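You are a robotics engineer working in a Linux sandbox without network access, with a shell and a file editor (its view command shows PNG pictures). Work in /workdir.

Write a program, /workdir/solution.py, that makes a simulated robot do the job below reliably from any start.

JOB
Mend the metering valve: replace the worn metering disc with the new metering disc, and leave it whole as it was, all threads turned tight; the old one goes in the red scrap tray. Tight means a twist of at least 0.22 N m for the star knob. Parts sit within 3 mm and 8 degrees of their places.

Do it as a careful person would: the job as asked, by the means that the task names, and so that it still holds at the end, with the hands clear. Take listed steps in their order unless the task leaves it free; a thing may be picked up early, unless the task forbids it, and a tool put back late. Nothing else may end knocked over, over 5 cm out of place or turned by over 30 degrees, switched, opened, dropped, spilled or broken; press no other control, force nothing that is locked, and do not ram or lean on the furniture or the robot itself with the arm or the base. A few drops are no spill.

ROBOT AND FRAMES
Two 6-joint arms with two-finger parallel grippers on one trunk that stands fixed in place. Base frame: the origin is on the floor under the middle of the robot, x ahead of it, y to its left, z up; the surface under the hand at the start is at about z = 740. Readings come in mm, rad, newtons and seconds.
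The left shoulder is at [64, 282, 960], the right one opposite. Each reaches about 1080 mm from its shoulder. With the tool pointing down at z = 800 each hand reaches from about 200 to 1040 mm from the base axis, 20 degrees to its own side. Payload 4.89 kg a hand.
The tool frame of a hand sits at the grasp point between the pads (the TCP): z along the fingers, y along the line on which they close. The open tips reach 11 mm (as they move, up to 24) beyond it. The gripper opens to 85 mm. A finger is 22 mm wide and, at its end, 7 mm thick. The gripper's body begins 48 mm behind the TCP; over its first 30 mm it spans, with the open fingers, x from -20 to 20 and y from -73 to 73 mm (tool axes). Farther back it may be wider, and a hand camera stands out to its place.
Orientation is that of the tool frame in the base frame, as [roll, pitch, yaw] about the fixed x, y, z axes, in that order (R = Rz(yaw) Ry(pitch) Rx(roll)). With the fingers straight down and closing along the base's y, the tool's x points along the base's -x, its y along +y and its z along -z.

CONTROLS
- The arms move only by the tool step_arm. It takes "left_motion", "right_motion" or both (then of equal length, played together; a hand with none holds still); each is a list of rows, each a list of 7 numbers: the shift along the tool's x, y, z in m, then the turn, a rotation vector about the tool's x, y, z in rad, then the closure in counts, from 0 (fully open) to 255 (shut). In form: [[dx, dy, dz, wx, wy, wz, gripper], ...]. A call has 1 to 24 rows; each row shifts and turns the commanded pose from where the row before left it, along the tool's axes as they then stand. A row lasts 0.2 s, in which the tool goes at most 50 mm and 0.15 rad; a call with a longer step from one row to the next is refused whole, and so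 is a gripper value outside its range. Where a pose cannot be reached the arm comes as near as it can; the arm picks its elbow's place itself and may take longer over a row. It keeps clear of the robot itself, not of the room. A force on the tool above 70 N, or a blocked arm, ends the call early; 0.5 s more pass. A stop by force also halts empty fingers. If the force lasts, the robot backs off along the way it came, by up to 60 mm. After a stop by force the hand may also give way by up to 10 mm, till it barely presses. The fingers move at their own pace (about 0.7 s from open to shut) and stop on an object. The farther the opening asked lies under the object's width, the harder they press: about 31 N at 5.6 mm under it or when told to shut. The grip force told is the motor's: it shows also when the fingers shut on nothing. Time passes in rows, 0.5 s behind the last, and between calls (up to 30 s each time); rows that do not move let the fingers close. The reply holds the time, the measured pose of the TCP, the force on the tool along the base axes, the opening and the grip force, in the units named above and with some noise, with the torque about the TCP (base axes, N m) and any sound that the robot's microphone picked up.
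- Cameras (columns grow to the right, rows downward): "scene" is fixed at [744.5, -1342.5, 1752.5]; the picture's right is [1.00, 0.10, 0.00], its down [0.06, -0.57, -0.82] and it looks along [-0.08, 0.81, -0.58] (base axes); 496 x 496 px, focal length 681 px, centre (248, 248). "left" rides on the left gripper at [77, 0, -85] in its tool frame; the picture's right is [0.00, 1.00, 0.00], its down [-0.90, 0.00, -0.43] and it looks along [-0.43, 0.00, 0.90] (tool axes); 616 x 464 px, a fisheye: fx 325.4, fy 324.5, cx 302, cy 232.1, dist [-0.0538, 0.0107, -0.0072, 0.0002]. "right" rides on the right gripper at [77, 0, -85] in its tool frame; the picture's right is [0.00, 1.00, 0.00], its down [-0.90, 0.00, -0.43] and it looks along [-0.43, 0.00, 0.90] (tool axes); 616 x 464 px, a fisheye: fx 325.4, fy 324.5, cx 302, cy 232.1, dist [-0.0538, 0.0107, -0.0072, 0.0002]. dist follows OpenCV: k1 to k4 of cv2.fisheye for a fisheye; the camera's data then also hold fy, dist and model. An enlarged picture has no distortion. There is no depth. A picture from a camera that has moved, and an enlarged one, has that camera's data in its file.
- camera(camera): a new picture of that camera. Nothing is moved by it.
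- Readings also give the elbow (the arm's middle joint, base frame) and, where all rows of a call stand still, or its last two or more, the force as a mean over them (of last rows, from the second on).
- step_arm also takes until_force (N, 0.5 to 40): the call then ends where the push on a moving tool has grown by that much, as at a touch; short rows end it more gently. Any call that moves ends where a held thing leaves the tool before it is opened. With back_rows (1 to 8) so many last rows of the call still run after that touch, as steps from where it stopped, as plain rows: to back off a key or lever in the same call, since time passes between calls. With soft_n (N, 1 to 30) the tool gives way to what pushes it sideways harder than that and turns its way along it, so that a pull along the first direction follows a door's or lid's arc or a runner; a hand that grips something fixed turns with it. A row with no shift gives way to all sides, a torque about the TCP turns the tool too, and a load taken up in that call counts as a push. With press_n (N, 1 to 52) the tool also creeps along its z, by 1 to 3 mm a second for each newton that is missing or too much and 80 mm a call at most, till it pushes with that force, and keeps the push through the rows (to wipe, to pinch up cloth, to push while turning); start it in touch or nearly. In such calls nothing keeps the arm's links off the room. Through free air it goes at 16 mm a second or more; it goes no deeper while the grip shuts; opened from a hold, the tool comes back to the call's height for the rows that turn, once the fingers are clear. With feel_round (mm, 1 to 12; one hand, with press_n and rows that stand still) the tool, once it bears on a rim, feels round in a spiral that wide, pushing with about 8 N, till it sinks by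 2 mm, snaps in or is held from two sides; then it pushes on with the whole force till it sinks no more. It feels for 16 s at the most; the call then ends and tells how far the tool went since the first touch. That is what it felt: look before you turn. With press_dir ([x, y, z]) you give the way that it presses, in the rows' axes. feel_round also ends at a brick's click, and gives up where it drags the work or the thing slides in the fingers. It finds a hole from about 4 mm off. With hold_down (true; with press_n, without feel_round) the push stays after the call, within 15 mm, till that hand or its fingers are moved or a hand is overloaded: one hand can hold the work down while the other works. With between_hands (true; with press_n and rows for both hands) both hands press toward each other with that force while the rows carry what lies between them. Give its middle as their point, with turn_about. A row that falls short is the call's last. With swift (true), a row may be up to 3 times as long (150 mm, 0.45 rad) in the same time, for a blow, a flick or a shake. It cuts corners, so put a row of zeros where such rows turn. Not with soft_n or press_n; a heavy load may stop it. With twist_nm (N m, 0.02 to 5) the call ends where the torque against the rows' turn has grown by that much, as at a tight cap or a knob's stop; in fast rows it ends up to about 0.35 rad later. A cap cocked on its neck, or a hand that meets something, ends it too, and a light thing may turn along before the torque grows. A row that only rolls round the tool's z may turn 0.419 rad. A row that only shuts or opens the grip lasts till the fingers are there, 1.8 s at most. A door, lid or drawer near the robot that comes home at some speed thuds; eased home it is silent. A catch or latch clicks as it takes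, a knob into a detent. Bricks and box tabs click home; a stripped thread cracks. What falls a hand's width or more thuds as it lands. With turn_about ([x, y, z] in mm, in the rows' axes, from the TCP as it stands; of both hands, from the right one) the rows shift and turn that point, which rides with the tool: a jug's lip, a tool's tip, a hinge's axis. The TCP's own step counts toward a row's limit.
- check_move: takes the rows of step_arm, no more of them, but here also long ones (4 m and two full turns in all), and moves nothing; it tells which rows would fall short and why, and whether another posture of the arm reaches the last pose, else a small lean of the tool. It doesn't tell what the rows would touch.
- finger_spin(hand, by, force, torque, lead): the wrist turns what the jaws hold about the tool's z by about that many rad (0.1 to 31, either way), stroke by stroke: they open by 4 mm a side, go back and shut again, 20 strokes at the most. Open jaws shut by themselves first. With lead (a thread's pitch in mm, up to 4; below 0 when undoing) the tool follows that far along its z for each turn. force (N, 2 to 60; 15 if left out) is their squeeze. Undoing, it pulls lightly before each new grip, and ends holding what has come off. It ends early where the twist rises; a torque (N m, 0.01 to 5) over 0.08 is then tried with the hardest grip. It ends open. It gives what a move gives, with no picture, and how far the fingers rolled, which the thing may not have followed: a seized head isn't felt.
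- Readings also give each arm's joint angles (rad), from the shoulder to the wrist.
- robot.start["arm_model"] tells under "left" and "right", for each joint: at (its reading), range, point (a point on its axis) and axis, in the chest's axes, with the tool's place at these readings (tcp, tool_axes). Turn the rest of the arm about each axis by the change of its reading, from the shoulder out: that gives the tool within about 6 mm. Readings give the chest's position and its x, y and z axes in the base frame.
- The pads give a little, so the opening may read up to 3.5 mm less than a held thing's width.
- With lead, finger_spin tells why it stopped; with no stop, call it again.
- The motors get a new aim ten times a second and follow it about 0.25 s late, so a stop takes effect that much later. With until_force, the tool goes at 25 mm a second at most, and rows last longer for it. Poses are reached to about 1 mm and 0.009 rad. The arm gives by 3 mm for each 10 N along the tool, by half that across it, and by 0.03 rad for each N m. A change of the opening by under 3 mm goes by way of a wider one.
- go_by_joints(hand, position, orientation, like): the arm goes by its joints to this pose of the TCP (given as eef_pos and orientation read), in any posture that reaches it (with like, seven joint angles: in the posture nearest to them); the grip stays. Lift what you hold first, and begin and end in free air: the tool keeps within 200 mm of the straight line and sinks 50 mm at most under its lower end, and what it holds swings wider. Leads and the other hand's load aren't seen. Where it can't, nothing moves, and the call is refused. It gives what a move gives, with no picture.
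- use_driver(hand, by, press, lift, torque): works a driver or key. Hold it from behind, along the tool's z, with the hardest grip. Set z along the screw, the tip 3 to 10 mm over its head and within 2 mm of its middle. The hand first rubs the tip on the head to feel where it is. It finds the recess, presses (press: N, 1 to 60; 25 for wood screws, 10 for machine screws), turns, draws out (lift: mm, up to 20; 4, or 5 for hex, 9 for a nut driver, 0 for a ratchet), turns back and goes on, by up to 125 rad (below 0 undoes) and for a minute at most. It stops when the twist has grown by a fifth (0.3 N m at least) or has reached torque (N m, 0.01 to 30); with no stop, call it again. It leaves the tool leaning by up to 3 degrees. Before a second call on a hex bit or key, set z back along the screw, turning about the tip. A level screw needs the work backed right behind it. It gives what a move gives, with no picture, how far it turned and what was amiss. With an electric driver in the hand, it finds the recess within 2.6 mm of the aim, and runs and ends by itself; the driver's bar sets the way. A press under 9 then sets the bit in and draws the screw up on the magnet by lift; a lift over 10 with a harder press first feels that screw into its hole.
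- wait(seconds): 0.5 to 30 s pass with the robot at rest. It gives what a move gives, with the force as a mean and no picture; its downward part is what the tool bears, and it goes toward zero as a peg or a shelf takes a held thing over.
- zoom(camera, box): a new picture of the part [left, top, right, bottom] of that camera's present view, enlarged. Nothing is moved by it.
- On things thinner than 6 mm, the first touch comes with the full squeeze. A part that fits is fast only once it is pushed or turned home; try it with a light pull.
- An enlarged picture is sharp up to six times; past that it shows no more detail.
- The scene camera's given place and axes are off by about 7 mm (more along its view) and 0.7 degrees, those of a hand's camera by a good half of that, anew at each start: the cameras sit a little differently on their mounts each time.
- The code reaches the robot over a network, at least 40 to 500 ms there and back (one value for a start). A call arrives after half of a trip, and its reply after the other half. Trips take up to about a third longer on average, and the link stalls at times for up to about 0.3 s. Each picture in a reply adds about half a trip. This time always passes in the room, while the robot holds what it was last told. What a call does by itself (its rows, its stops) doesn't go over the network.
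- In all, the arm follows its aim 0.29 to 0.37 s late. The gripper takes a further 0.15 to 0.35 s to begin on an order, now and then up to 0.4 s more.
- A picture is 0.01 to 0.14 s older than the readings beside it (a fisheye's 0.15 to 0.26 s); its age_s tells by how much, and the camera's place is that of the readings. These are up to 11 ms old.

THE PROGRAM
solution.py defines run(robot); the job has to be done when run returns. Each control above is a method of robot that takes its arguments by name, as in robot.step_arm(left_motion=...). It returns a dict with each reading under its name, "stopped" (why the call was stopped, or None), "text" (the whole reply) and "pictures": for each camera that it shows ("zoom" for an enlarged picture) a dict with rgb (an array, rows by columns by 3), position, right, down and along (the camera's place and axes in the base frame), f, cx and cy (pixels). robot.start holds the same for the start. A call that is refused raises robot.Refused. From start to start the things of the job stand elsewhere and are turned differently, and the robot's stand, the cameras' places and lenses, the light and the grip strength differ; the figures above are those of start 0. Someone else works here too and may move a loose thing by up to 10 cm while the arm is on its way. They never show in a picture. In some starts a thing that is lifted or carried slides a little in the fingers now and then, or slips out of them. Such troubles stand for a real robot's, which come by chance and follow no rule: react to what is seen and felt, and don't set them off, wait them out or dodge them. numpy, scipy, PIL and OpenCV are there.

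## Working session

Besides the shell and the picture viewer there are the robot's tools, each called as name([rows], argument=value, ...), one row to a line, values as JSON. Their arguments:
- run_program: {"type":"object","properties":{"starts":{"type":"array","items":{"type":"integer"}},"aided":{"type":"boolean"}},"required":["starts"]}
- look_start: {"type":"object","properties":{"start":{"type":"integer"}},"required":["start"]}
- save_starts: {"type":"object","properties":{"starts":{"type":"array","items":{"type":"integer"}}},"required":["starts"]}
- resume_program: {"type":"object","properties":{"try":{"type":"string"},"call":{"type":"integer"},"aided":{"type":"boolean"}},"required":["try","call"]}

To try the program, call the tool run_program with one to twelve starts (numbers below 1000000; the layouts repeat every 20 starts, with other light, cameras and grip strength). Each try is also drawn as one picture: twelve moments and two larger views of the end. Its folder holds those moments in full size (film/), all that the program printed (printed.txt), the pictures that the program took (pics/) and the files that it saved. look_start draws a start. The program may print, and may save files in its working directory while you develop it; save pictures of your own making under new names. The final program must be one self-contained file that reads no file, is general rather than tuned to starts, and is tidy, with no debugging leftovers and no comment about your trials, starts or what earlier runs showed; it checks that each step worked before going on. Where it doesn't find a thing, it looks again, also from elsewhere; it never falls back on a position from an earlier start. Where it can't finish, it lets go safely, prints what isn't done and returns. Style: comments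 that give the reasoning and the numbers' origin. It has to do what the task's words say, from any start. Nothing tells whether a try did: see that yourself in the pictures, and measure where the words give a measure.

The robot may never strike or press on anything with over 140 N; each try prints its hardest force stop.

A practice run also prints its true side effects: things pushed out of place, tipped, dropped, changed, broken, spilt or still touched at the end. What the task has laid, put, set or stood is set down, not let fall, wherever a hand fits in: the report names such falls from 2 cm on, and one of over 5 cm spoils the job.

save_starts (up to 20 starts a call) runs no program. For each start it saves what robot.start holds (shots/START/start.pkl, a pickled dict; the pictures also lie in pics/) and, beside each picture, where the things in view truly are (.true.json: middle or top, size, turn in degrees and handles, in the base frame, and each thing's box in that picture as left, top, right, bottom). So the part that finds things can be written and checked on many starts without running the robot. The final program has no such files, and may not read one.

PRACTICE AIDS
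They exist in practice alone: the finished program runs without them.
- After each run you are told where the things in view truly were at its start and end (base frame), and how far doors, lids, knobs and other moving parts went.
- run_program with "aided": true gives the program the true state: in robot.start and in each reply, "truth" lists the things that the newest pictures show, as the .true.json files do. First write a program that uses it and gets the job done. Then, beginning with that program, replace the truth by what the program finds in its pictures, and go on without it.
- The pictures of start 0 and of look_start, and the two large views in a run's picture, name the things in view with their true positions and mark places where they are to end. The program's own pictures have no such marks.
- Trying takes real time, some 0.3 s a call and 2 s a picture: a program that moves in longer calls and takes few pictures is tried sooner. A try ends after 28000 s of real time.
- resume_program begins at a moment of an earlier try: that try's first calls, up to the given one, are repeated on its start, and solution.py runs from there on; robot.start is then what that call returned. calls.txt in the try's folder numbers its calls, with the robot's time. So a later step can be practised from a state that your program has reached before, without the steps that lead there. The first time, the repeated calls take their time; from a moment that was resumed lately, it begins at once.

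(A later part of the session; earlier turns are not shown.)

run_program(starts=[0,2,4,5,6,7,9,10,12,14,18,19], aided=true)

```text
start 0: the program crashed; ended at 0 s after 0 calls; force stops 0; side effects: none; picture: runs/012_start0/film.png
truly, at the start (base frame, mm): new metering disc middle [628.0, 136.0, 756.0], turned -163.0 degrees; valve cover middle [606.0, 12.0, 804.0], turned -45.0 degrees; star knob middle [601.0, 7.0, 827.0], turned -45.0 degrees; scrap top [727.0, -131.0, 744.0], turned -64.0 degrees; valve leaflet middle [835.0, 194.0, 873.0], turned -51.0 degrees; red scrap tray middle [727.0, -131.0, 751.0], turned -64.0 degrees; address label middle [983.0, -304.0, 815.0], turned -45.0 degrees; door lever middle [573.0, 731.0, 1021.0], turned to -0.0 degrees (shut 0.0, open 40.0)
truly, at the end (base frame, mm): new metering disc middle [628.0, 136.0, 756.0], turned -163.0 degrees; valve cover middle [606.0, 12.0, 804.0], turned -45.0 degrees; star knob middle [601.0, 7.0, 827.0], turned -45.0 degrees; scrap top [727.0, -131.0, 744.0], turned -64.0 degrees; valve leaflet middle [835.0, 194.0, 873.0], turned -51.0 degrees; red scrap tray middle [727.0, -131.0, 751.0], turned -64.0 degrees; address label middle [983.0, -304.0, 815.0], turned -45.0 degrees; door lever middle [573.0, 731.0, 1021.0], turned to -0.0 degrees (shut 0.0, open 40.0)
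truly, parts that move: door lever turns from 0 (shut) to 40 (open) degrees: -0 at the start, -0 to -0 on the way, -0 at the end
Traceback (most recent call last):
  File "solution.py", line 1, in <module>
    from lib0 import *
ModuleNotFoundError: No module named 'lib0'

start 2: the program crashed; ended at 0 s after 0 calls; force stops 0; side effects: none; picture: runs/012_start2/film.png
truly, at the start (base frame, mm): new metering disc middle [475.0, 144.0, 756.0], turned 0.0 degrees; valve cover middle [606.0, 12.0, 804.0], turned -45.0 degrees; star knob middle [601.0, 7.0, 827.0], turned -45.0 degrees; scrap top [728.0, -130.0, 744.0], turned -61.0 degrees; valve leaflet middle [818.0, 147.0, 873.0], turned -53.0 degrees; red scrap tray middle [728.0, -130.0, 751.0], turned -61.0 degrees
truly, at the end (base frame, mm): new metering disc middle [475.0, 144.0, 756.0], turned 0.0 degrees; valve cover middle [606.0, 12.0, 804.0], turned -45.0 degrees; star knob middle [601.0, 7.0, 827.0], turned -45.0 degrees; scrap top [728.0, -130.0, 744.0], turned -61.0 degrees; valve leaflet middle [818.0, 147.0, 873.0], turned -53.0 degrees; red scrap tray middle [728.0, -130.0, 751.0], turned -61.0 degrees
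Traceback (most recent call last):
  File "solution.py", line 1, in <module>
    from lib0 import *
ModuleNotFoundError: No module named 'lib0'

start 4: the program crashed; ended at 0 s after 0 calls; force stops 0; side effects: none; picture: runs/012_start4/film.png
truly, at the start (base frame, mm): new metering disc middle [427.0, 166.0, 756.0], turned 132.0 degrees; valve cover middle [488.0, 30.0, 804.0], turned -90.0 degrees; star knob middle [480.0, 30.0, 827.0], turned -90.0 degrees; scrap top [424.0, -164.0, 744.0], turned -96.0 degrees; red scrap tray middle [424.0, -164.0, 751.0], turned -96.0 degrees; address label middle [531.0, -460.0, 815.0], turned -90.0 degrees; valve leaflet middle [771.0, -16.0, 873.0], turned -87.0 degrees; label feeder middle [576.0, -460.0, 777.0], turned -90.0 degrees; door lever middle [972.0, 561.0, 1021.0], turned to -0.0 degrees (shut 0.0, open 40.0)
truly, at the end (base frame, mm): new metering disc middle [427.0, 166.0, 756.0], turned 132.0 degrees; valve cover middle [488.0, 30.0, 804.0], turned -90.0 degrees; star knob middle [480.0, 30.0, 827.0], turned -90.0 degrees; scrap top [424.0, -164.0, 744.0], turned -96.0 degrees; red scrap tray middle [424.0, -164.0, 751.0], turned -96.0 degrees; address label middle [531.0, -460.0, 815.0], turned -90.0 degrees; valve leaflet middle [771.0, -16.0, 873.0], turned -87.0 degrees; label feeder middle [576.0, -460.0, 777.0], turned -90.0 degrees; door lever middle [972.0, 561.0, 1021.0], turned to -0.0 degrees (shut 0.0, open 40.0)
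truly, parts that move: door lever turns from 0 (shut) to 40 (open) degrees: -0 at the start, -0 to -0 on the way, -0 at the end
Traceback (most recent call last):
  File "solution.py", line 1, in <module>
    from lib0 import *
ModuleNotFoundError: No module named 'lib0'

start 5: the program crashed; ended at 0 s after 0 calls; force stops 0; side effects: none; picture: runs/012_start5/film.png
truly, at the start (base frame, mm): new metering disc middle [374.0, 206.0, 756.0], turned -107.0 degrees; valve cover middle [488.0, 30.0, 804.0], turned -90.0 degrees; star knob middle [480.0, 30.0, 827.0], turned -90.0 degrees; scrap top [414.0, -177.0, 744.0], turned -57.0 degrees; address label middle [531.0, -460.0, 815.0], turned -90.0 degrees; label feeder middle [576.0, -460.0, 777.0], turned -90.0 degrees; red scrap tray middle [414.0, -177.0, 751.0], turned -57.0 degrees; valve leaflet middle [737.0, 37.0, 873.0], turned -75.0 degrees
truly, at the end (base frame, mm): new metering disc middle [374.0, 206.0, 756.0], turned -107.0 degrees; valve cover middle [488.0, 30.0, 804.0], turned -90.0 degrees; star knob middle [480.0, 30.0, 827.0], turned -90.0 degrees; scrap top [414.0, -177.0, 744.0], turned -57.0 degrees; address label middle [531.0, -460.0, 815.0], turned -90.0 degrees; label feeder middle [576.0, -460.0, 777.0], turned -90.0 degrees; red scrap tray middle [414.0, -177.0, 751.0], turned -57.0 degrees; valve leaflet middle [737.0, 37.0, 873.0], turned -75.0 degrees
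Traceback (most recent call last):
  File "solution.py", line 1, in <module>
    from lib0 import *
ModuleNotFoundError: No module named 'lib0'

start 6: the program crashed; ended at 0 s after 0 calls; force stops 0; side effects: none; picture: runs/012_start6/film.png
truly, at the start (base frame, mm): new metering disc middle [618.0, 138.0, 756.0], turned 52.0 degrees; valve cover middle [488.0, 30.0, 804.0], turned -90.0 degrees; star knob middle [480.0, 30.0, 827.0], turned -90.0 degrees; scrap top [408.0, -117.0, 744.0], turned -108.0 degrees; address label middle [531.0, -460.0, 815.0], turned -90.0 degrees; label feeder middle [576.0, -460.0, 777.0], turned -90.0 degrees; valve leaflet middle [781.0, 53.0, 873.0], turned -91.0 degrees; red scrap tray middle [408.0, -117.0, 751.0], turned -108.0 degrees
truly, at the end (base frame, mm): new metering disc middle [618.0, 138.0, 756.0], turned 52.0 degrees; valve cover middle [488.0, 30.0, 804.0], turned -90.0 degrees; star knob middle [480.0, 30.0, 827.0], turned -90.0 degrees; scrap top [408.0, -117.0, 744.0], turned -108.0 degrees; address label middle [531.0, -460.0, 815.0], turned -90.0 degrees; label feeder middle [576.0, -460.0, 777.0], turned -90.0 degrees; valve leaflet middle [781.0, 53.0, 873.0], turned -91.0 degrees; red scrap tray middle [408.0, -117.0, 751.0], turned -108.0 degrees
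Traceback (most recent call last):
  File "solution.py", line 1, in <module>
    from lib0 import *
ModuleNotFoundError: No module named 'lib0'

start 7: the program crashed; ended at 0 s after 0 calls; force stops 0; side effects: none; picture: runs/012_start7/film.png
truly, at the start (base frame, mm): new metering disc middle [531.0, 181.0, 756.0], turned -135.0 degrees; valve cover middle [438.0, -20.0, 804.0], turned -90.0 degrees; star knob middle [430.0, -20.0, 827.0], turned -90.0 degrees; scrap top [452.0, -193.0, 744.0], turned -67.0 degrees; valve leaflet middle [679.0, -112.0, 873.0], turned -82.0 degrees; red scrap tray middle [452.0, -193.0, 751.0], turned -67.0 degrees; address label middle [481.0, -510.0, 815.0], turned -90.0 degrees; label feeder middle [526.0, -510.0, 777.0], turned -90.0 degrees; door lever middle [922.0, 511.0, 1021.0], turned to -0.0 degrees (shut 0.0, open 40.0)
truly, at the end (base frame, mm): new metering disc middle [531.0, 181.0, 756.0], turned -135.0 degrees; valve cover middle [438.0, -20.0, 804.0], turned -90.0 degrees; star knob middle [430.0, -20.0, 827.0], turned -90.0 degrees; scrap top [452.0, -193.0, 744.0], turned -67.0 degrees; valve leaflet middle [679.0, -112.0, 873.0], turned -82.0 degrees; red scrap tray middle [452.0, -193.0, 751.0], turned -67.0 degrees; address label middle [481.0, -510.0, 815.0], turned -90.0 degrees; label feeder middle [526.0, -510.0, 777.0], turned -90.0 degrees; door lever middle [922.0, 511.0, 1021.0], turned to -0.0 degrees (shut 0.0, open 40.0)
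truly, parts that move: door lever turns from 0 (shut) to 40 (open) degrees: -0 at the start, -0 to -0 on the way, -0 at the end
Traceback (most recent call last):
  File "solution.py", line 1, in <module>
    from lib0 import *
ModuleNotFoundError: No module named 'lib0'

start 9: the program crashed; ended at 0 s after 0 calls; force stops 0; side effects: none; picture: runs/012_start9/film.png
truly, at the start (base frame, mm): new metering disc middle [409.0, 118.0, 756.0], turned 139.0 degrees; valve cover middle [606.0, 83.0, 804.0], turned -45.0 degrees; star knob middle [601.0, 78.0, 827.0], turned -45.0 degrees; scrap top [720.0, -70.0, 744.0], turned -41.0 degrees; valve leaflet middle [757.0, 328.0, 873.0], turned -34.0 degrees; red scrap tray middle [720.0, -70.0, 751.0], turned -41.0 degrees
truly, at the end (base frame, mm): new metering disc middle [409.0, 118.0, 756.0], turned 139.0 degrees; valve cover middle [606.0, 83.0, 804.0], turned -45.0 degrees; star knob middle [601.0, 78.0, 827.0], turned -45.0 degrees; scrap top [720.0, -70.0, 744.0], turned -41.0 degrees; valve leaflet middle [757.0, 328.0, 873.0], turned -34.0 degrees; red scrap tray middle [720.0, -70.0, 751.0], turned -41.0 degrees
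Traceback (most recent call last):
  File "solution.py", line 1, in <module>
    from lib0 import *
ModuleNotFoundError: No module named 'lib0'

start 10: the program crashed; ended at 0 s after 0 calls; force stops 0; side effects: none; picture: runs/012_start10/film.png
truly, at the start (base frame, mm): new metering disc middle [613.0, 182.0, 756.0], turned 111.0 degrees; valve cover middle [488.0, 30.0, 804.0], turned -90.0 degrees; star knob middle [480.0, 30.0, 827.0], turned -90.0 degrees; scrap top [400.0, -172.0, 744.0], turned -94.0 degrees; valve leaflet middle [694.0, -100.0, 873.0], turned -93.0 degrees; address label middle [531.0, -460.0, 815.0], turned -90.0 degrees; label feeder middle [576.0, -460.0, 777.0], turned -90.0 degrees; door lever middle [972.0, 561.0, 1021.0], turned to -0.0 degrees (shut 0.0, open 40.0); red scrap tray middle [400.0, -172.0, 751.0], turned -94.0 degrees
truly, at the end (base frame, mm): new metering disc middle [613.0, 182.0, 756.0], turned 111.0 degrees; valve cover middle [488.0, 30.0, 804.0], turned -90.0 degrees; star knob middle [480.0, 30.0, 827.0], turned -90.0 degrees; scrap top [400.0, -172.0, 744.0], turned -94.0 degrees; valve leaflet middle [694.0, -100.0, 873.0], turned -93.0 degrees; address label middle [531.0, -460.0, 815.0], turned -90.0 degrees; label feeder middle [576.0, -460.0, 777.0], turned -90.0 degrees; door lever middle [972.0, 561.0, 1021.0], turned to -0.0 degrees (shut 0.0, open 40.0); red scrap tray middle [400.0, -172.0, 751.0], turned -94.0 degrees
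truly, parts that move: door lever turns from 0 (shut) to 40 (open) degrees: -0 at the start, -0 to -0 on the way, -0 at the end
Traceback (most recent call last):
  File "solution.py", line 1, in <module>
    from lib0 import *
ModuleNotFoundError: No module named 'lib0'

start 12: the program crashed; ended at 0 s after 0 calls; force stops 0; side effects: none; picture: runs/012_start12/film.png
truly, at the start (base frame, mm): new metering disc middle [494.0, 83.0, 756.0], turned -30.0 degrees; valve cover middle [642.0, 118.0, 804.0], turned -45.0 degrees; star knob middle [636.0, 113.0, 827.0], turned -45.0 degrees; scrap top [824.0, 10.0, 744.0], turned -82.0 degrees; valve leaflet middle [701.0, 329.0, 873.0], turned -42.0 degrees; door lever middle [609.0, 837.0, 1021.0], turned to -0.0 degrees (shut 0.0, open 40.0)
truly, at the end (base frame, mm): new metering disc middle [494.0, 83.0, 756.0], turned -30.0 degrees; valve cover middle [642.0, 118.0, 804.0], turned -45.0 degrees; star knob middle [636.0, 113.0, 827.0], turned -45.0 degrees; scrap top [824.0, 10.0, 744.0], turned -82.0 degrees; valve leaflet middle [701.0, 329.0, 873.0], turned -42.0 degrees; door lever middle [609.0, 837.0, 1021.0], turned to -0.0 degrees (shut 0.0, open 40.0)
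truly, parts that move: door lever turns from 0 (shut) to 40 (open) degrees: -0 at the start, -0 to -0 on the way, -0 at the end
Traceback (most recent call last):
  File "solution.py", line 1, in <module>
    from lib0 import *
ModuleNotFoundError: No module named 'lib0'

start 14: the program crashed; ended at 0 s after 0 calls; force stops 0; side effects: none; picture: runs/012_start14/film.png
truly, at the start (base frame, mm): new metering disc middle [395.0, 186.0, 756.0], turned -56.0 degrees; valve cover middle [438.0, -20.0, 804.0], turned -90.0 degrees; star knob middle [430.0, -20.0, 827.0], turned -90.0 degrees; scrap top [348.0, -210.0, 744.0], turned -123.0 degrees; valve leaflet middle [631.0, -60.0, 873.0], turned -92.0 degrees; address label middle [481.0, -510.0, 815.0], turned -90.0 degrees; label feeder middle [526.0, -510.0, 777.0], turned -90.0 degrees; red scrap tray middle [348.0, -210.0, 751.0], turned -123.0 degrees; door lever middle [922.0, 511.0, 1021.0], turned to -0.0 degrees (shut 0.0, open 40.0)
truly, at the end (base frame, mm): new metering disc middle [395.0, 186.0, 756.0], turned -56.0 degrees; valve cover middle [438.0, -20.0, 804.0], turned -90.0 degrees; star knob middle [430.0, -20.0, 827.0], turned -90.0 degrees; scrap top [348.0, -210.0, 744.0], turned -123.0 degrees; valve leaflet middle [631.0, -60.0, 873.0], turned -92.0 degrees; address label middle [481.0, -510.0, 815.0], turned -90.0 degrees; label feeder middle [526.0, -510.0, 777.0], turned -90.0 degrees; red scrap tray middle [348.0, -210.0, 751.0], turned -123.0 degrees; door lever middle [922.0, 511.0, 1021.0], turned to -0.0 degrees (shut 0.0, open 40.0)
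truly, parts that move: door lever turns from 0 (shut) to 40 (open) degrees: -0 at the start, -0 to -0 on the way, -0 at the end
Traceback (most recent call last):
  File "solution.py", line 1, in <module>
    from lib0 import *
ModuleNotFoundError: No module named 'lib0'

start 18: the program crashed; ended at 0 s after 0 calls; force stops 0; side effects: none; picture: runs/012_start18/film.png
truly, at the start (base frame, mm): new metering disc middle [464.0, 216.0, 756.0], turned 21.0 degrees; valve cover middle [438.0, -20.0, 804.0], turned -90.0 degrees; star knob middle [430.0, -20.0, 827.0], turned -90.0 degrees; scrap top [424.0, -221.0, 744.0], turned -86.0 degrees; red scrap tray middle [424.0, -221.0, 751.0], turned -86.0 degrees; valve leaflet middle [729.0, -20.0, 873.0], turned -100.0 degrees; address label middle [481.0, -510.0, 815.0], turned -90.0 degrees; label feeder middle [526.0, -510.0, 777.0], turned -90.0 degrees
truly, at the end (base frame, mm): new metering disc middle [464.0, 216.0, 756.0], turned 21.0 degrees; valve cover middle [438.0, -20.0, 804.0], turned -90.0 degrees; star knob middle [430.0, -20.0, 827.0], turned -90.0 degrees; scrap top [424.0, -221.0, 744.0], turned -86.0 degrees; red scrap tray middle [424.0, -221.0, 751.0], turned -86.0 degrees; valve leaflet middle [729.0, -20.0, 873.0], turned -100.0 degrees; address label middle [481.0, -510.0, 815.0], turned -90.0 degrees; label feeder middle [526.0, -510.0, 777.0], turned -90.0 degrees
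Traceback (most recent call last):
  File "solution.py", line 1, in <module>
    from lib0 import *
ModuleNotFoundError: No module named 'lib0'

start 19: the program crashed; ended at 0 s after 0 calls; force stops 0; side effects: none; picture: runs/012_start19/film.png
truly, at the start (base frame, mm): new metering disc middle [426.0, 194.0, 756.0], turned -117.0 degrees; valve cover middle [606.0, 12.0, 804.0], turned -45.0 degrees; star knob middle [601.0, 7.0, 827.0], turned -45.0 degrees; scrap top [743.0, -101.0, 744.0], turned -52.0 degrees; red scrap tray middle [743.0, -101.0, 751.0], turned -52.0 degrees; valve leaflet middle [777.0, 176.0, 873.0], turned -48.0 degrees
truly, at the end (base frame, mm): new metering disc middle [426.0, 194.0, 756.0], turned -117.0 degrees; valve cover middle [606.0, 12.0, 804.0], turned -45.0 degrees; star knob middle [601.0, 7.0, 827.0], turned -45.0 degrees; scrap top [743.0, -101.0, 744.0], turned -52.0 degrees; red scrap tray middle [743.0, -101.0, 751.0], turned -52.0 degrees; valve leaflet middle [777.0, 176.0, 873.0], turned -48.0 degrees
Traceback (most recent call last):
  File "solution.py", line 1, in <module>
    from lib0 import *
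ModuleNotFoundError: No module named 'lib0'
```

```bash
cd /workdir && sed -i '1i import sys; sys.path.insert(0, "/workdir")' solution.py && head -3 solution.py && rm -rf runs/012_start*
```

```text
import sys; sys.path.insert(0, "/workdir")
from lib0 import *
def run(robot):
```

run_program(starts=[0,2,4,6,9,10,14,18], aided=true)

```text
start 0: the program ran to its end; ended at 59 s after 49 calls; force stops 0; side effects: none; picture: runs/013_start0/film.png
truly, at the start (base frame, mm): new metering disc middle [628.0, 136.0, 756.0], turned -163.0 degrees; valve cover middle [606.0, 12.0, 804.0], turned -45.0 degrees; star knob middle [601.0, 7.0, 827.0], turned -45.0 degrees; scrap top [727.0, -131.0, 744.0], turned -64.0 degrees; valve leaflet middle [835.0, 194.0, 873.0], turned -51.0 degrees; red scrap tray middle [727.0, -131.0, 751.0], turned -64.0 degrees; address label middle [983.0, -304.0, 815.0], turned -45.0 degrees; door lever middle [573.0, 731.0, 1021.0], turned to -0.0 degrees (shut 0.0, open 40.0)
truly, at the end (base frame, mm): new metering disc middle [628.0, 136.0, 756.0], turned -163.0 degrees; valve cover middle [606.0, 12.0, 804.0], turned -45.0 degrees; star knob middle [601.0, 7.0, 827.0], turned -45.0 degrees; scrap top [727.0, -131.0, 744.0], turned -64.0 degrees; red scrap tray middle [727.0, -131.0, 751.0], turned -64.0 degrees; door lever middle [573.0, 731.0, 1021.0], turned to -0.0 degrees (shut 0.0, open 40.0); address label middle [983.0, -304.0, 815.0], turned -45.0 degrees; label feeder middle [1015.0, -272.0, 777.0], turned -45.0 degrees; valve leaflet middle [835.0, 194.0, 873.0], turned -51.0 degrees; door middle [369.0, 935.0, 999.0], turned to 0.0 degrees (shut 0.0, open 100.0); brown mailer left inner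 wall middle [955.0, -474.0, 741.0], turned to 0.0 degrees (shut 90.0, open 0.0)
truly, parts that move: door lever turns from 0 (shut) to 40 (open) degrees: -0 at the start, -0 to -0 on the way, -0 at the end; door turns from 0 (shut) to 100 (open) degrees: 0 at the start, 0 to 0 on the way, 0 at the end; brown mailer left inner wall turns from 90 (shut) to 0 (open) degrees: 0 at the start, 0 to 0 on the way, 0 at the end
right 58.4

start 2: the program ran to its end; ended at 74 s after 49 calls; force stops 0; side effects: none; picture: runs/013_start2/film.png
truly, at the start (base frame, mm): new metering disc middle [475.0, 144.0, 756.0], turned 0.0 degrees; valve cover middle [606.0, 12.0, 804.0], turned -45.0 degrees; star knob middle [601.0, 7.0, 827.0], turned -45.0 degrees; scrap top [728.0, -130.0, 744.0], turned -61.0 degrees; valve leaflet middle [818.0, 147.0, 873.0], turned -53.0 degrees; red scrap tray middle [728.0, -130.0, 751.0], turned -61.0 degrees
truly, at the end (base frame, mm): new metering disc middle [475.0, 144.0, 756.0], turned 0.0 degrees; valve cover middle [606.0, 12.0, 804.0], turned -45.0 degrees; star knob middle [601.0, 7.0, 827.0], turned -45.0 degrees; scrap top [728.0, -130.0, 744.0], turned -61.0 degrees; red scrap tray middle [728.0, -130.0, 751.0], turned -61.0 degrees; door lever middle [573.0, 731.0, 1021.0], turned to -0.0 degrees (shut 0.0, open 40.0); valve leaflet middle [818.0, 147.0, 873.0], turned -53.0 degrees; address label middle [983.0, -304.0, 815.0], turned -45.0 degrees; label feeder middle [1015.0, -272.0, 777.0], turned -45.0 degrees; door middle [369.0, 935.0, 999.0], turned to 0.0 degrees (shut 0.0, open 100.0); brown mailer left inner wall middle [955.0, -474.0, 741.0], turned to 0.0 degrees (shut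 90.0, open 0.0)
truly, parts that move: door lever turns from 0 (shut) to 40 (open) degrees: -0 at the start, -0 to -0 on the way, -0 at the end; door turns from 0 (shut) to 100 (open) degrees: 0 at the start, 0 to 0 on the way, 0 at the end; brown mailer left inner wall turns from 90 (shut) to 0 (open) degrees: 0 at the start, 0 to 0 on the way, 0 at the end
right 73.1

start 4: the program ran to its end; ended at 70 s after 49 calls; force stops 0; side effects: none; picture: runs/013_start4/film.png
truly, at the start (base frame, mm): new metering disc middle [427.0, 166.0, 756.0], turned 132.0 degrees; valve cover middle [488.0, 30.0, 804.0], turned -90.0 degrees; star knob middle [480.0, 30.0, 827.0], turned -90.0 degrees; scrap top [424.0, -164.0, 744.0], turned -96.0 degrees; red scrap tray middle [424.0, -164.0, 751.0], turned -96.0 degrees; address label middle [531.0, -460.0, 815.0], turned -90.0 degrees; valve leaflet middle [771.0, -16.0, 873.0], turned -87.0 degrees; label feeder middle [576.0, -460.0, 777.0], turned -90.0 degrees; door lever middle [972.0, 561.0, 1021.0], turned to -0.0 degrees (shut 0.0, open 40.0)
truly, at the end (base frame, mm): new metering disc middle [427.0, 166.0, 756.0], turned 132.0 degrees; valve cover middle [488.0, 30.0, 804.0], turned -90.0 degrees; star knob middle [480.0, 30.0, 827.0], turned -90.0 degrees; scrap top [424.0, -164.0, 744.0], turned -96.0 degrees; red scrap tray middle [424.0, -164.0, 751.0], turned -96.0 degrees; address label middle [531.0, -460.0, 815.0], turned -90.0 degrees; label feeder middle [576.0, -460.0, 777.0], turned -90.0 degrees; valve leaflet middle [771.0, -16.0, 873.0], turned -87.0 degrees; brown mailer left inner wall middle [390.0, -561.0, 741.0], turned to 0.0 degrees (shut 90.0, open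 0.0)
truly, parts that move: door lever turns from 0 (shut) to 40 (open) degrees: -0 at the start, -0 to -0 on the way, -0 at the end; brown mailer left inner wall turns from 90 (shut) to 0 (open) degrees: 0 at the start, 0 to 0 on the way, 0 at the end
right 69.0

start 6: the program ran to its end; ended at 71 s after 49 calls; force stops 0; side effects: none; picture: runs/013_start6/film.png
truly, at the start (base frame, mm): new metering disc middle [618.0, 138.0, 756.0], turned 52.0 degrees; valve cover middle [488.0, 30.0, 804.0], turned -90.0 degrees; star knob middle [480.0, 30.0, 827.0], turned -90.0 degrees; scrap top [408.0, -117.0, 744.0], turned -108.0 degrees; address label middle [531.0, -460.0, 815.0], turned -90.0 degrees; label feeder middle [576.0, -460.0, 777.0], turned -90.0 degrees; valve leaflet middle [781.0, 53.0, 873.0], turned -91.0 degrees; red scrap tray middle [408.0, -117.0, 751.0], turned -108.0 degrees
truly, at the end (base frame, mm): new metering disc middle [618.0, 138.0, 756.0], turned 52.0 degrees; valve cover middle [488.0, 30.0, 804.0], turned -90.0 degrees; star knob middle [480.0, 30.0, 827.0], turned -90.0 degrees; scrap top [408.0, -117.0, 744.0], turned -108.0 degrees; red scrap tray middle [408.0, -117.0, 751.0], turned -108.0 degrees; address label middle [531.0, -460.0, 815.0], turned -90.0 degrees; brown mailer left inner wall middle [390.0, -561.0, 741.0], turned to 0.0 degrees (shut 90.0, open 0.0); brown mailer left wall top middle [390.0, -595.0, 741.0], turned to 0.0 degrees (shut 90.0, open 0.0); brown mailer left outer wall middle [390.0, -630.0, 741.0], turned to -0.0 degrees (shut 90.0, open 0.0); brown mailer left back ear middle [477.0, -640.0, 741.0], turned to 0.0 degrees (shut 90.0, open 0.0); label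 feeder middle [576.0, -460.0, 777.0], turned -90.0 degrees; brown mailer left front ear middle [303.0, -640.0, 741.0], turned to -0.0 degrees (shut 90.0, open 0.0); brown mailer left lid wing middle [565.0, -650.0, 741.0], turned to 0.0 degrees (shut 90.0, open 0.0); brown mailer middle [390.0, -750.0, 741.0], turned -90.0 degrees; brown mailer back wall middle [478.0, -750.0, 741.0], turned to -0.0 degrees (shut 90.0, open 0.0); brown mailer front wall middle [302.0, -750.0, 741.0], turned to 0.0 degrees (shut 90.0, open 0.0)
truly, parts that move: brown mailer left inner wall turns from 90 (shut) to 0 (open) degrees: 0 at the start, 0 to 0 on the way, 0 at the end; brown mailer left wall top turns from 90 (shut) to 0 (open) degrees: 0 at the start, 0 to 0 on the way, 0 at the end; brown mailer left outer wall turns from 90 (shut) to 0 (open) degrees: -0 at the start, -0 to -0 on the way, -0 at the end; brown mailer left back ear turns from 90 (shut) to 0 (open) degrees: 0 at the start, 0 to 0 on the way, 0 at the end; brown mailer left front ear turns from 90 (shut) to 0 (open) degrees: -0 at the start, -0 to -0 on the way, -0 at the end; brown mailer left lid wing turns from 90 (shut) to 0 (open) degrees: 0 at the start, 0 to 0 on the way, 0 at the end; brown mailer back wall turns from 90 (shut) to 0 (open) degrees: -0 at the start, -0 to -0 on the way, -0 at the end; brown mailer front wall turns from 90 (shut) to 0 (open) degrees: 0 at the start, 0 to 0 on the way, 0 at the end
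left 69.7

start 9: the program ran to its end; ended at 61 s after 49 calls; force stops 0; side effects: none; picture: runs/013_start9/film.png
truly, at the start (base frame, mm): new metering disc middle [409.0, 118.0, 756.0], turned 139.0 degrees; valve cover middle [606.0, 83.0, 804.0], turned -45.0 degrees; star knob middle [601.0, 78.0, 827.0], turned -45.0 degrees; scrap top [720.0, -70.0, 744.0], turned -41.0 degrees; valve leaflet middle [757.0, 328.0, 873.0], turned -34.0 degrees; red scrap tray middle [720.0, -70.0, 751.0], turned -41.0 degrees
truly, at the end (base frame, mm): new metering disc middle [333.0, 56.0, 756.0], turned 145.0 degrees; valve cover middle [606.0, 83.0, 804.0], turned -45.0 degrees; star knob middle [601.0, 78.0, 827.0], turned -45.0 degrees; scrap top [720.0, -70.0, 744.0], turned -41.0 degrees; red scrap tray middle [720.0, -70.0, 751.0], turned -41.0 degrees; address label middle [983.0, -233.0, 815.0], turned -45.0 degrees; label feeder middle [1015.0, -201.0, 777.0], turned -45.0 degrees; valve leaflet middle [757.0, 328.0, 873.0], turned -34.0 degrees; brown mailer left inner wall middle [955.0, -404.0, 741.0], turned to 0.0 degrees (shut 90.0, open 0.0)
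truly, parts that move: door lever turns from 0 (shut) to 40 (open) degrees: -0 at the start, -0 to -0 on the way, -0 at the end; brown mailer left inner wall turns from 90 (shut) to 0 (open) degrees: 0 at the start, 0 to 0 on the way, 0 at the end
right 60.2

start 10: the program ran to its end; ended at 63 s after 49 calls; force stops 0; side effects: none; picture: runs/013_start10/film.png
truly, at the start (base frame, mm): new metering disc middle [613.0, 182.0, 756.0], turned 111.0 degrees; valve cover middle [488.0, 30.0, 804.0], turned -90.0 degrees; star knob middle [480.0, 30.0, 827.0], turned -90.0 degrees; scrap top [400.0, -172.0, 744.0], turned -94.0 degrees; valve leaflet middle [694.0, -100.0, 873.0], turned -93.0 degrees; address label middle [531.0, -460.0, 815.0], turned -90.0 degrees; label feeder middle [576.0, -460.0, 777.0], turned -90.0 degrees; door lever middle [972.0, 561.0, 1021.0], turned to -0.0 degrees (shut 0.0, open 40.0); red scrap tray middle [400.0, -172.0, 751.0], turned -94.0 degrees
truly, at the end (base frame, mm): new metering disc middle [613.0, 182.0, 756.0], turned 111.0 degrees; valve cover middle [488.0, 30.0, 804.0], turned -90.0 degrees; star knob middle [480.0, 30.0, 827.0], turned -90.0 degrees; scrap top [400.0, -172.0, 744.0], turned -94.0 degrees; red scrap tray middle [400.0, -172.0, 751.0], turned -94.0 degrees; address label middle [531.0, -460.0, 815.0], turned -90.0 degrees; valve leaflet middle [694.0, -100.0, 873.0], turned -93.0 degrees; brown mailer left inner wall middle [390.0, -561.0, 741.0], turned to 0.0 degrees (shut 90.0, open 0.0); brown mailer left wall top middle [390.0, -595.0, 741.0], turned to 0.0 degrees (shut 90.0, open 0.0); brown mailer left outer wall middle [390.0, -630.0, 741.0], turned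 to -0.0 degrees (shut 90.0, open 0.0); label feeder middle [576.0, -460.0, 777.0], turned -90.0 degrees; brown mailer left back ear middle [477.0, -640.0, 741.0], turned to 0.0 degrees (shut 90.0, open 0.0); brown mailer left front ear middle [303.0, -640.0, 741.0], turned to -0.0 degrees (shut 90.0, open 0.0); brown mailer left lid wing middle [565.0, -650.0, 741.0], turned to 0.0 degrees (shut 90.0, open 0.0); brown mailer middle [390.0, -750.0, 741.0], turned -90.0 degrees; brown mailer back wall middle [478.0, -750.0, 741.0], turned to -0.0 degrees (shut 90.0, open 0.0)
truly, parts that move: door lever turns from 0 (shut) to 40 (open) degrees: -0 at the start, -0 to -0 on the way, -0 at the end; brown mailer left inner wall turns from 90 (shut) to 0 (open) degrees: 0 at the start, 0 to 0 on the way, 0 at the end; brown mailer left wall top turns from 90 (shut) to 0 (open) degrees: 0 at the start, 0 to 0 on the way, 0 at the end; brown mailer left outer wall turns from 90 (shut) to 0 (open) degrees: -0 at the start, -0 to -0 on the way, -0 at the end; brown mailer left back ear turns from 90 (shut) to 0 (open) degrees: 0 at the start, 0 to 0 on the way, 0 at the end; brown mailer left front ear turns from 90 (shut) to 0 (open) degrees: -0 at the start, -0 to -0 on the way, -0 at the end; brown mailer left lid wing turns from 90 (shut) to 0 (open) degrees: 0 at the start, 0 to 0 on the way, 0 at the end; brown mailer back wall turns from 90 (shut) to 0 (open) degrees: -0 at the start, -0 to -0 on the way, -0 at the end
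left 62.7

start 14: the program ran to its end; ended at 69 s after 49 calls; force stops 0; side effects: none; picture: runs/013_start14/film.png
truly, at the start (base frame, mm): new metering disc middle [395.0, 186.0, 756.0], turned -56.0 degrees; valve cover middle [438.0, -20.0, 804.0], turned -90.0 degrees; star knob middle [430.0, -20.0, 827.0], turned -90.0 degrees; scrap top [348.0, -210.0, 744.0], turned -123.0 degrees; valve leaflet middle [631.0, -60.0, 873.0], turned -92.0 degrees; address label middle [481.0, -510.0, 815.0], turned -90.0 degrees; label feeder middle [526.0, -510.0, 777.0], turned -90.0 degrees; red scrap tray middle [348.0, -210.0, 751.0], turned -123.0 degrees; door lever middle [922.0, 511.0, 1021.0], turned to -0.0 degrees (shut 0.0, open 40.0)
truly, at the end (base frame, mm): new metering disc middle [395.0, 186.0, 756.0], turned -56.0 degrees; valve cover middle [438.0, -20.0, 804.0], turned -90.0 degrees; star knob middle [430.0, -20.0, 827.0], turned -90.0 degrees; scrap top [348.0, -210.0, 744.0], turned -123.0 degrees; red scrap tray middle [348.0, -210.0, 751.0], turned -123.0 degrees; valve leaflet middle [631.0, -60.0, 873.0], turned -92.0 degrees; address label middle [481.0, -510.0, 815.0], turned -90.0 degrees; label feeder middle [526.0, -510.0, 777.0], turned -90.0 degrees; brown mailer left inner wall middle [340.0, -611.0, 741.0], turned to 0.0 degrees (shut 90.0, open 0.0)
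truly, parts that move: door lever turns from 0 (shut) to 40 (open) degrees: -0 at the start, -0 to -0 on the way, -0 at the end; brown mailer left inner wall turns from 90 (shut) to 0 (open) degrees: 0 at the start, 0 to 0 on the way, 0 at the end
right 67.8

start 18: the program ran to its end; ended at 69 s after 49 calls; force stops 0; side effects: none; picture: runs/013_start18/film.png
truly, at the start (base frame, mm): new metering disc middle [464.0, 216.0, 756.0], turned 21.0 degrees; valve cover middle [438.0, -20.0, 804.0], turned -90.0 degrees; star knob middle [430.0, -20.0, 827.0], turned -90.0 degrees; scrap top [424.0, -221.0, 744.0], turned -86.0 degrees; red scrap tray middle [424.0, -221.0, 751.0], turned -86.0 degrees; valve leaflet middle [729.0, -20.0, 873.0], turned -100.0 degrees; address label middle [481.0, -510.0, 815.0], turned -90.0 degrees; label feeder middle [526.0, -510.0, 777.0], turned -90.0 degrees
truly, at the end (base frame, mm): new metering disc middle [464.0, 216.0, 756.0], turned 21.0 degrees; valve cover middle [438.0, -20.0, 804.0], turned -90.0 degrees; star knob middle [430.0, -20.0, 827.0], turned -90.0 degrees; scrap top [424.0, -221.0, 744.0], turned -86.0 degrees; red scrap tray middle [424.0, -221.0, 751.0], turned -86.0 degrees; address label middle [481.0, -510.0, 815.0], turned -90.0 degrees; label feeder middle [526.0, -510.0, 777.0], turned -90.0 degrees; valve leaflet middle [729.0, -20.0, 873.0], turned -100.0 degrees; brown mailer left inner wall middle [340.0, -611.0, 741.0], turned to 0.0 degrees (shut 90.0, open 0.0)
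truly, parts that move: brown mailer left inner wall turns from 90 (shut) to 0 (open) degrees: 0 at the start, 0 to 0 on the way, 0 at the end
right 68.0
```

```bash
cd /workdir && python - <<'E'
import pickle,cv2,numpy as np
rows=[]
for s in (0,2,4,6,9,10,14,18):
    P=pickle.load(open(f'runs/013_start{s}/pics.pkl','rb'))
    r=[]
    for k in ('over','front','bz','ez','discz','disc2z','trayz'):
        im=P[k]['rgb']; r.append(cv2.resize(im,(int(im.shape[1]*240/im.shape[0]),240),interpolation=cv2.INTER_AREA))
    rows.append(np.hstack(r))
w=min(r.shape[1] for r in rows)
cv2.imwrite('tmp/a.png',np.vstack([r[:,:w] for r in rows])[...,::-1])
E
```

```text
(no output)
```

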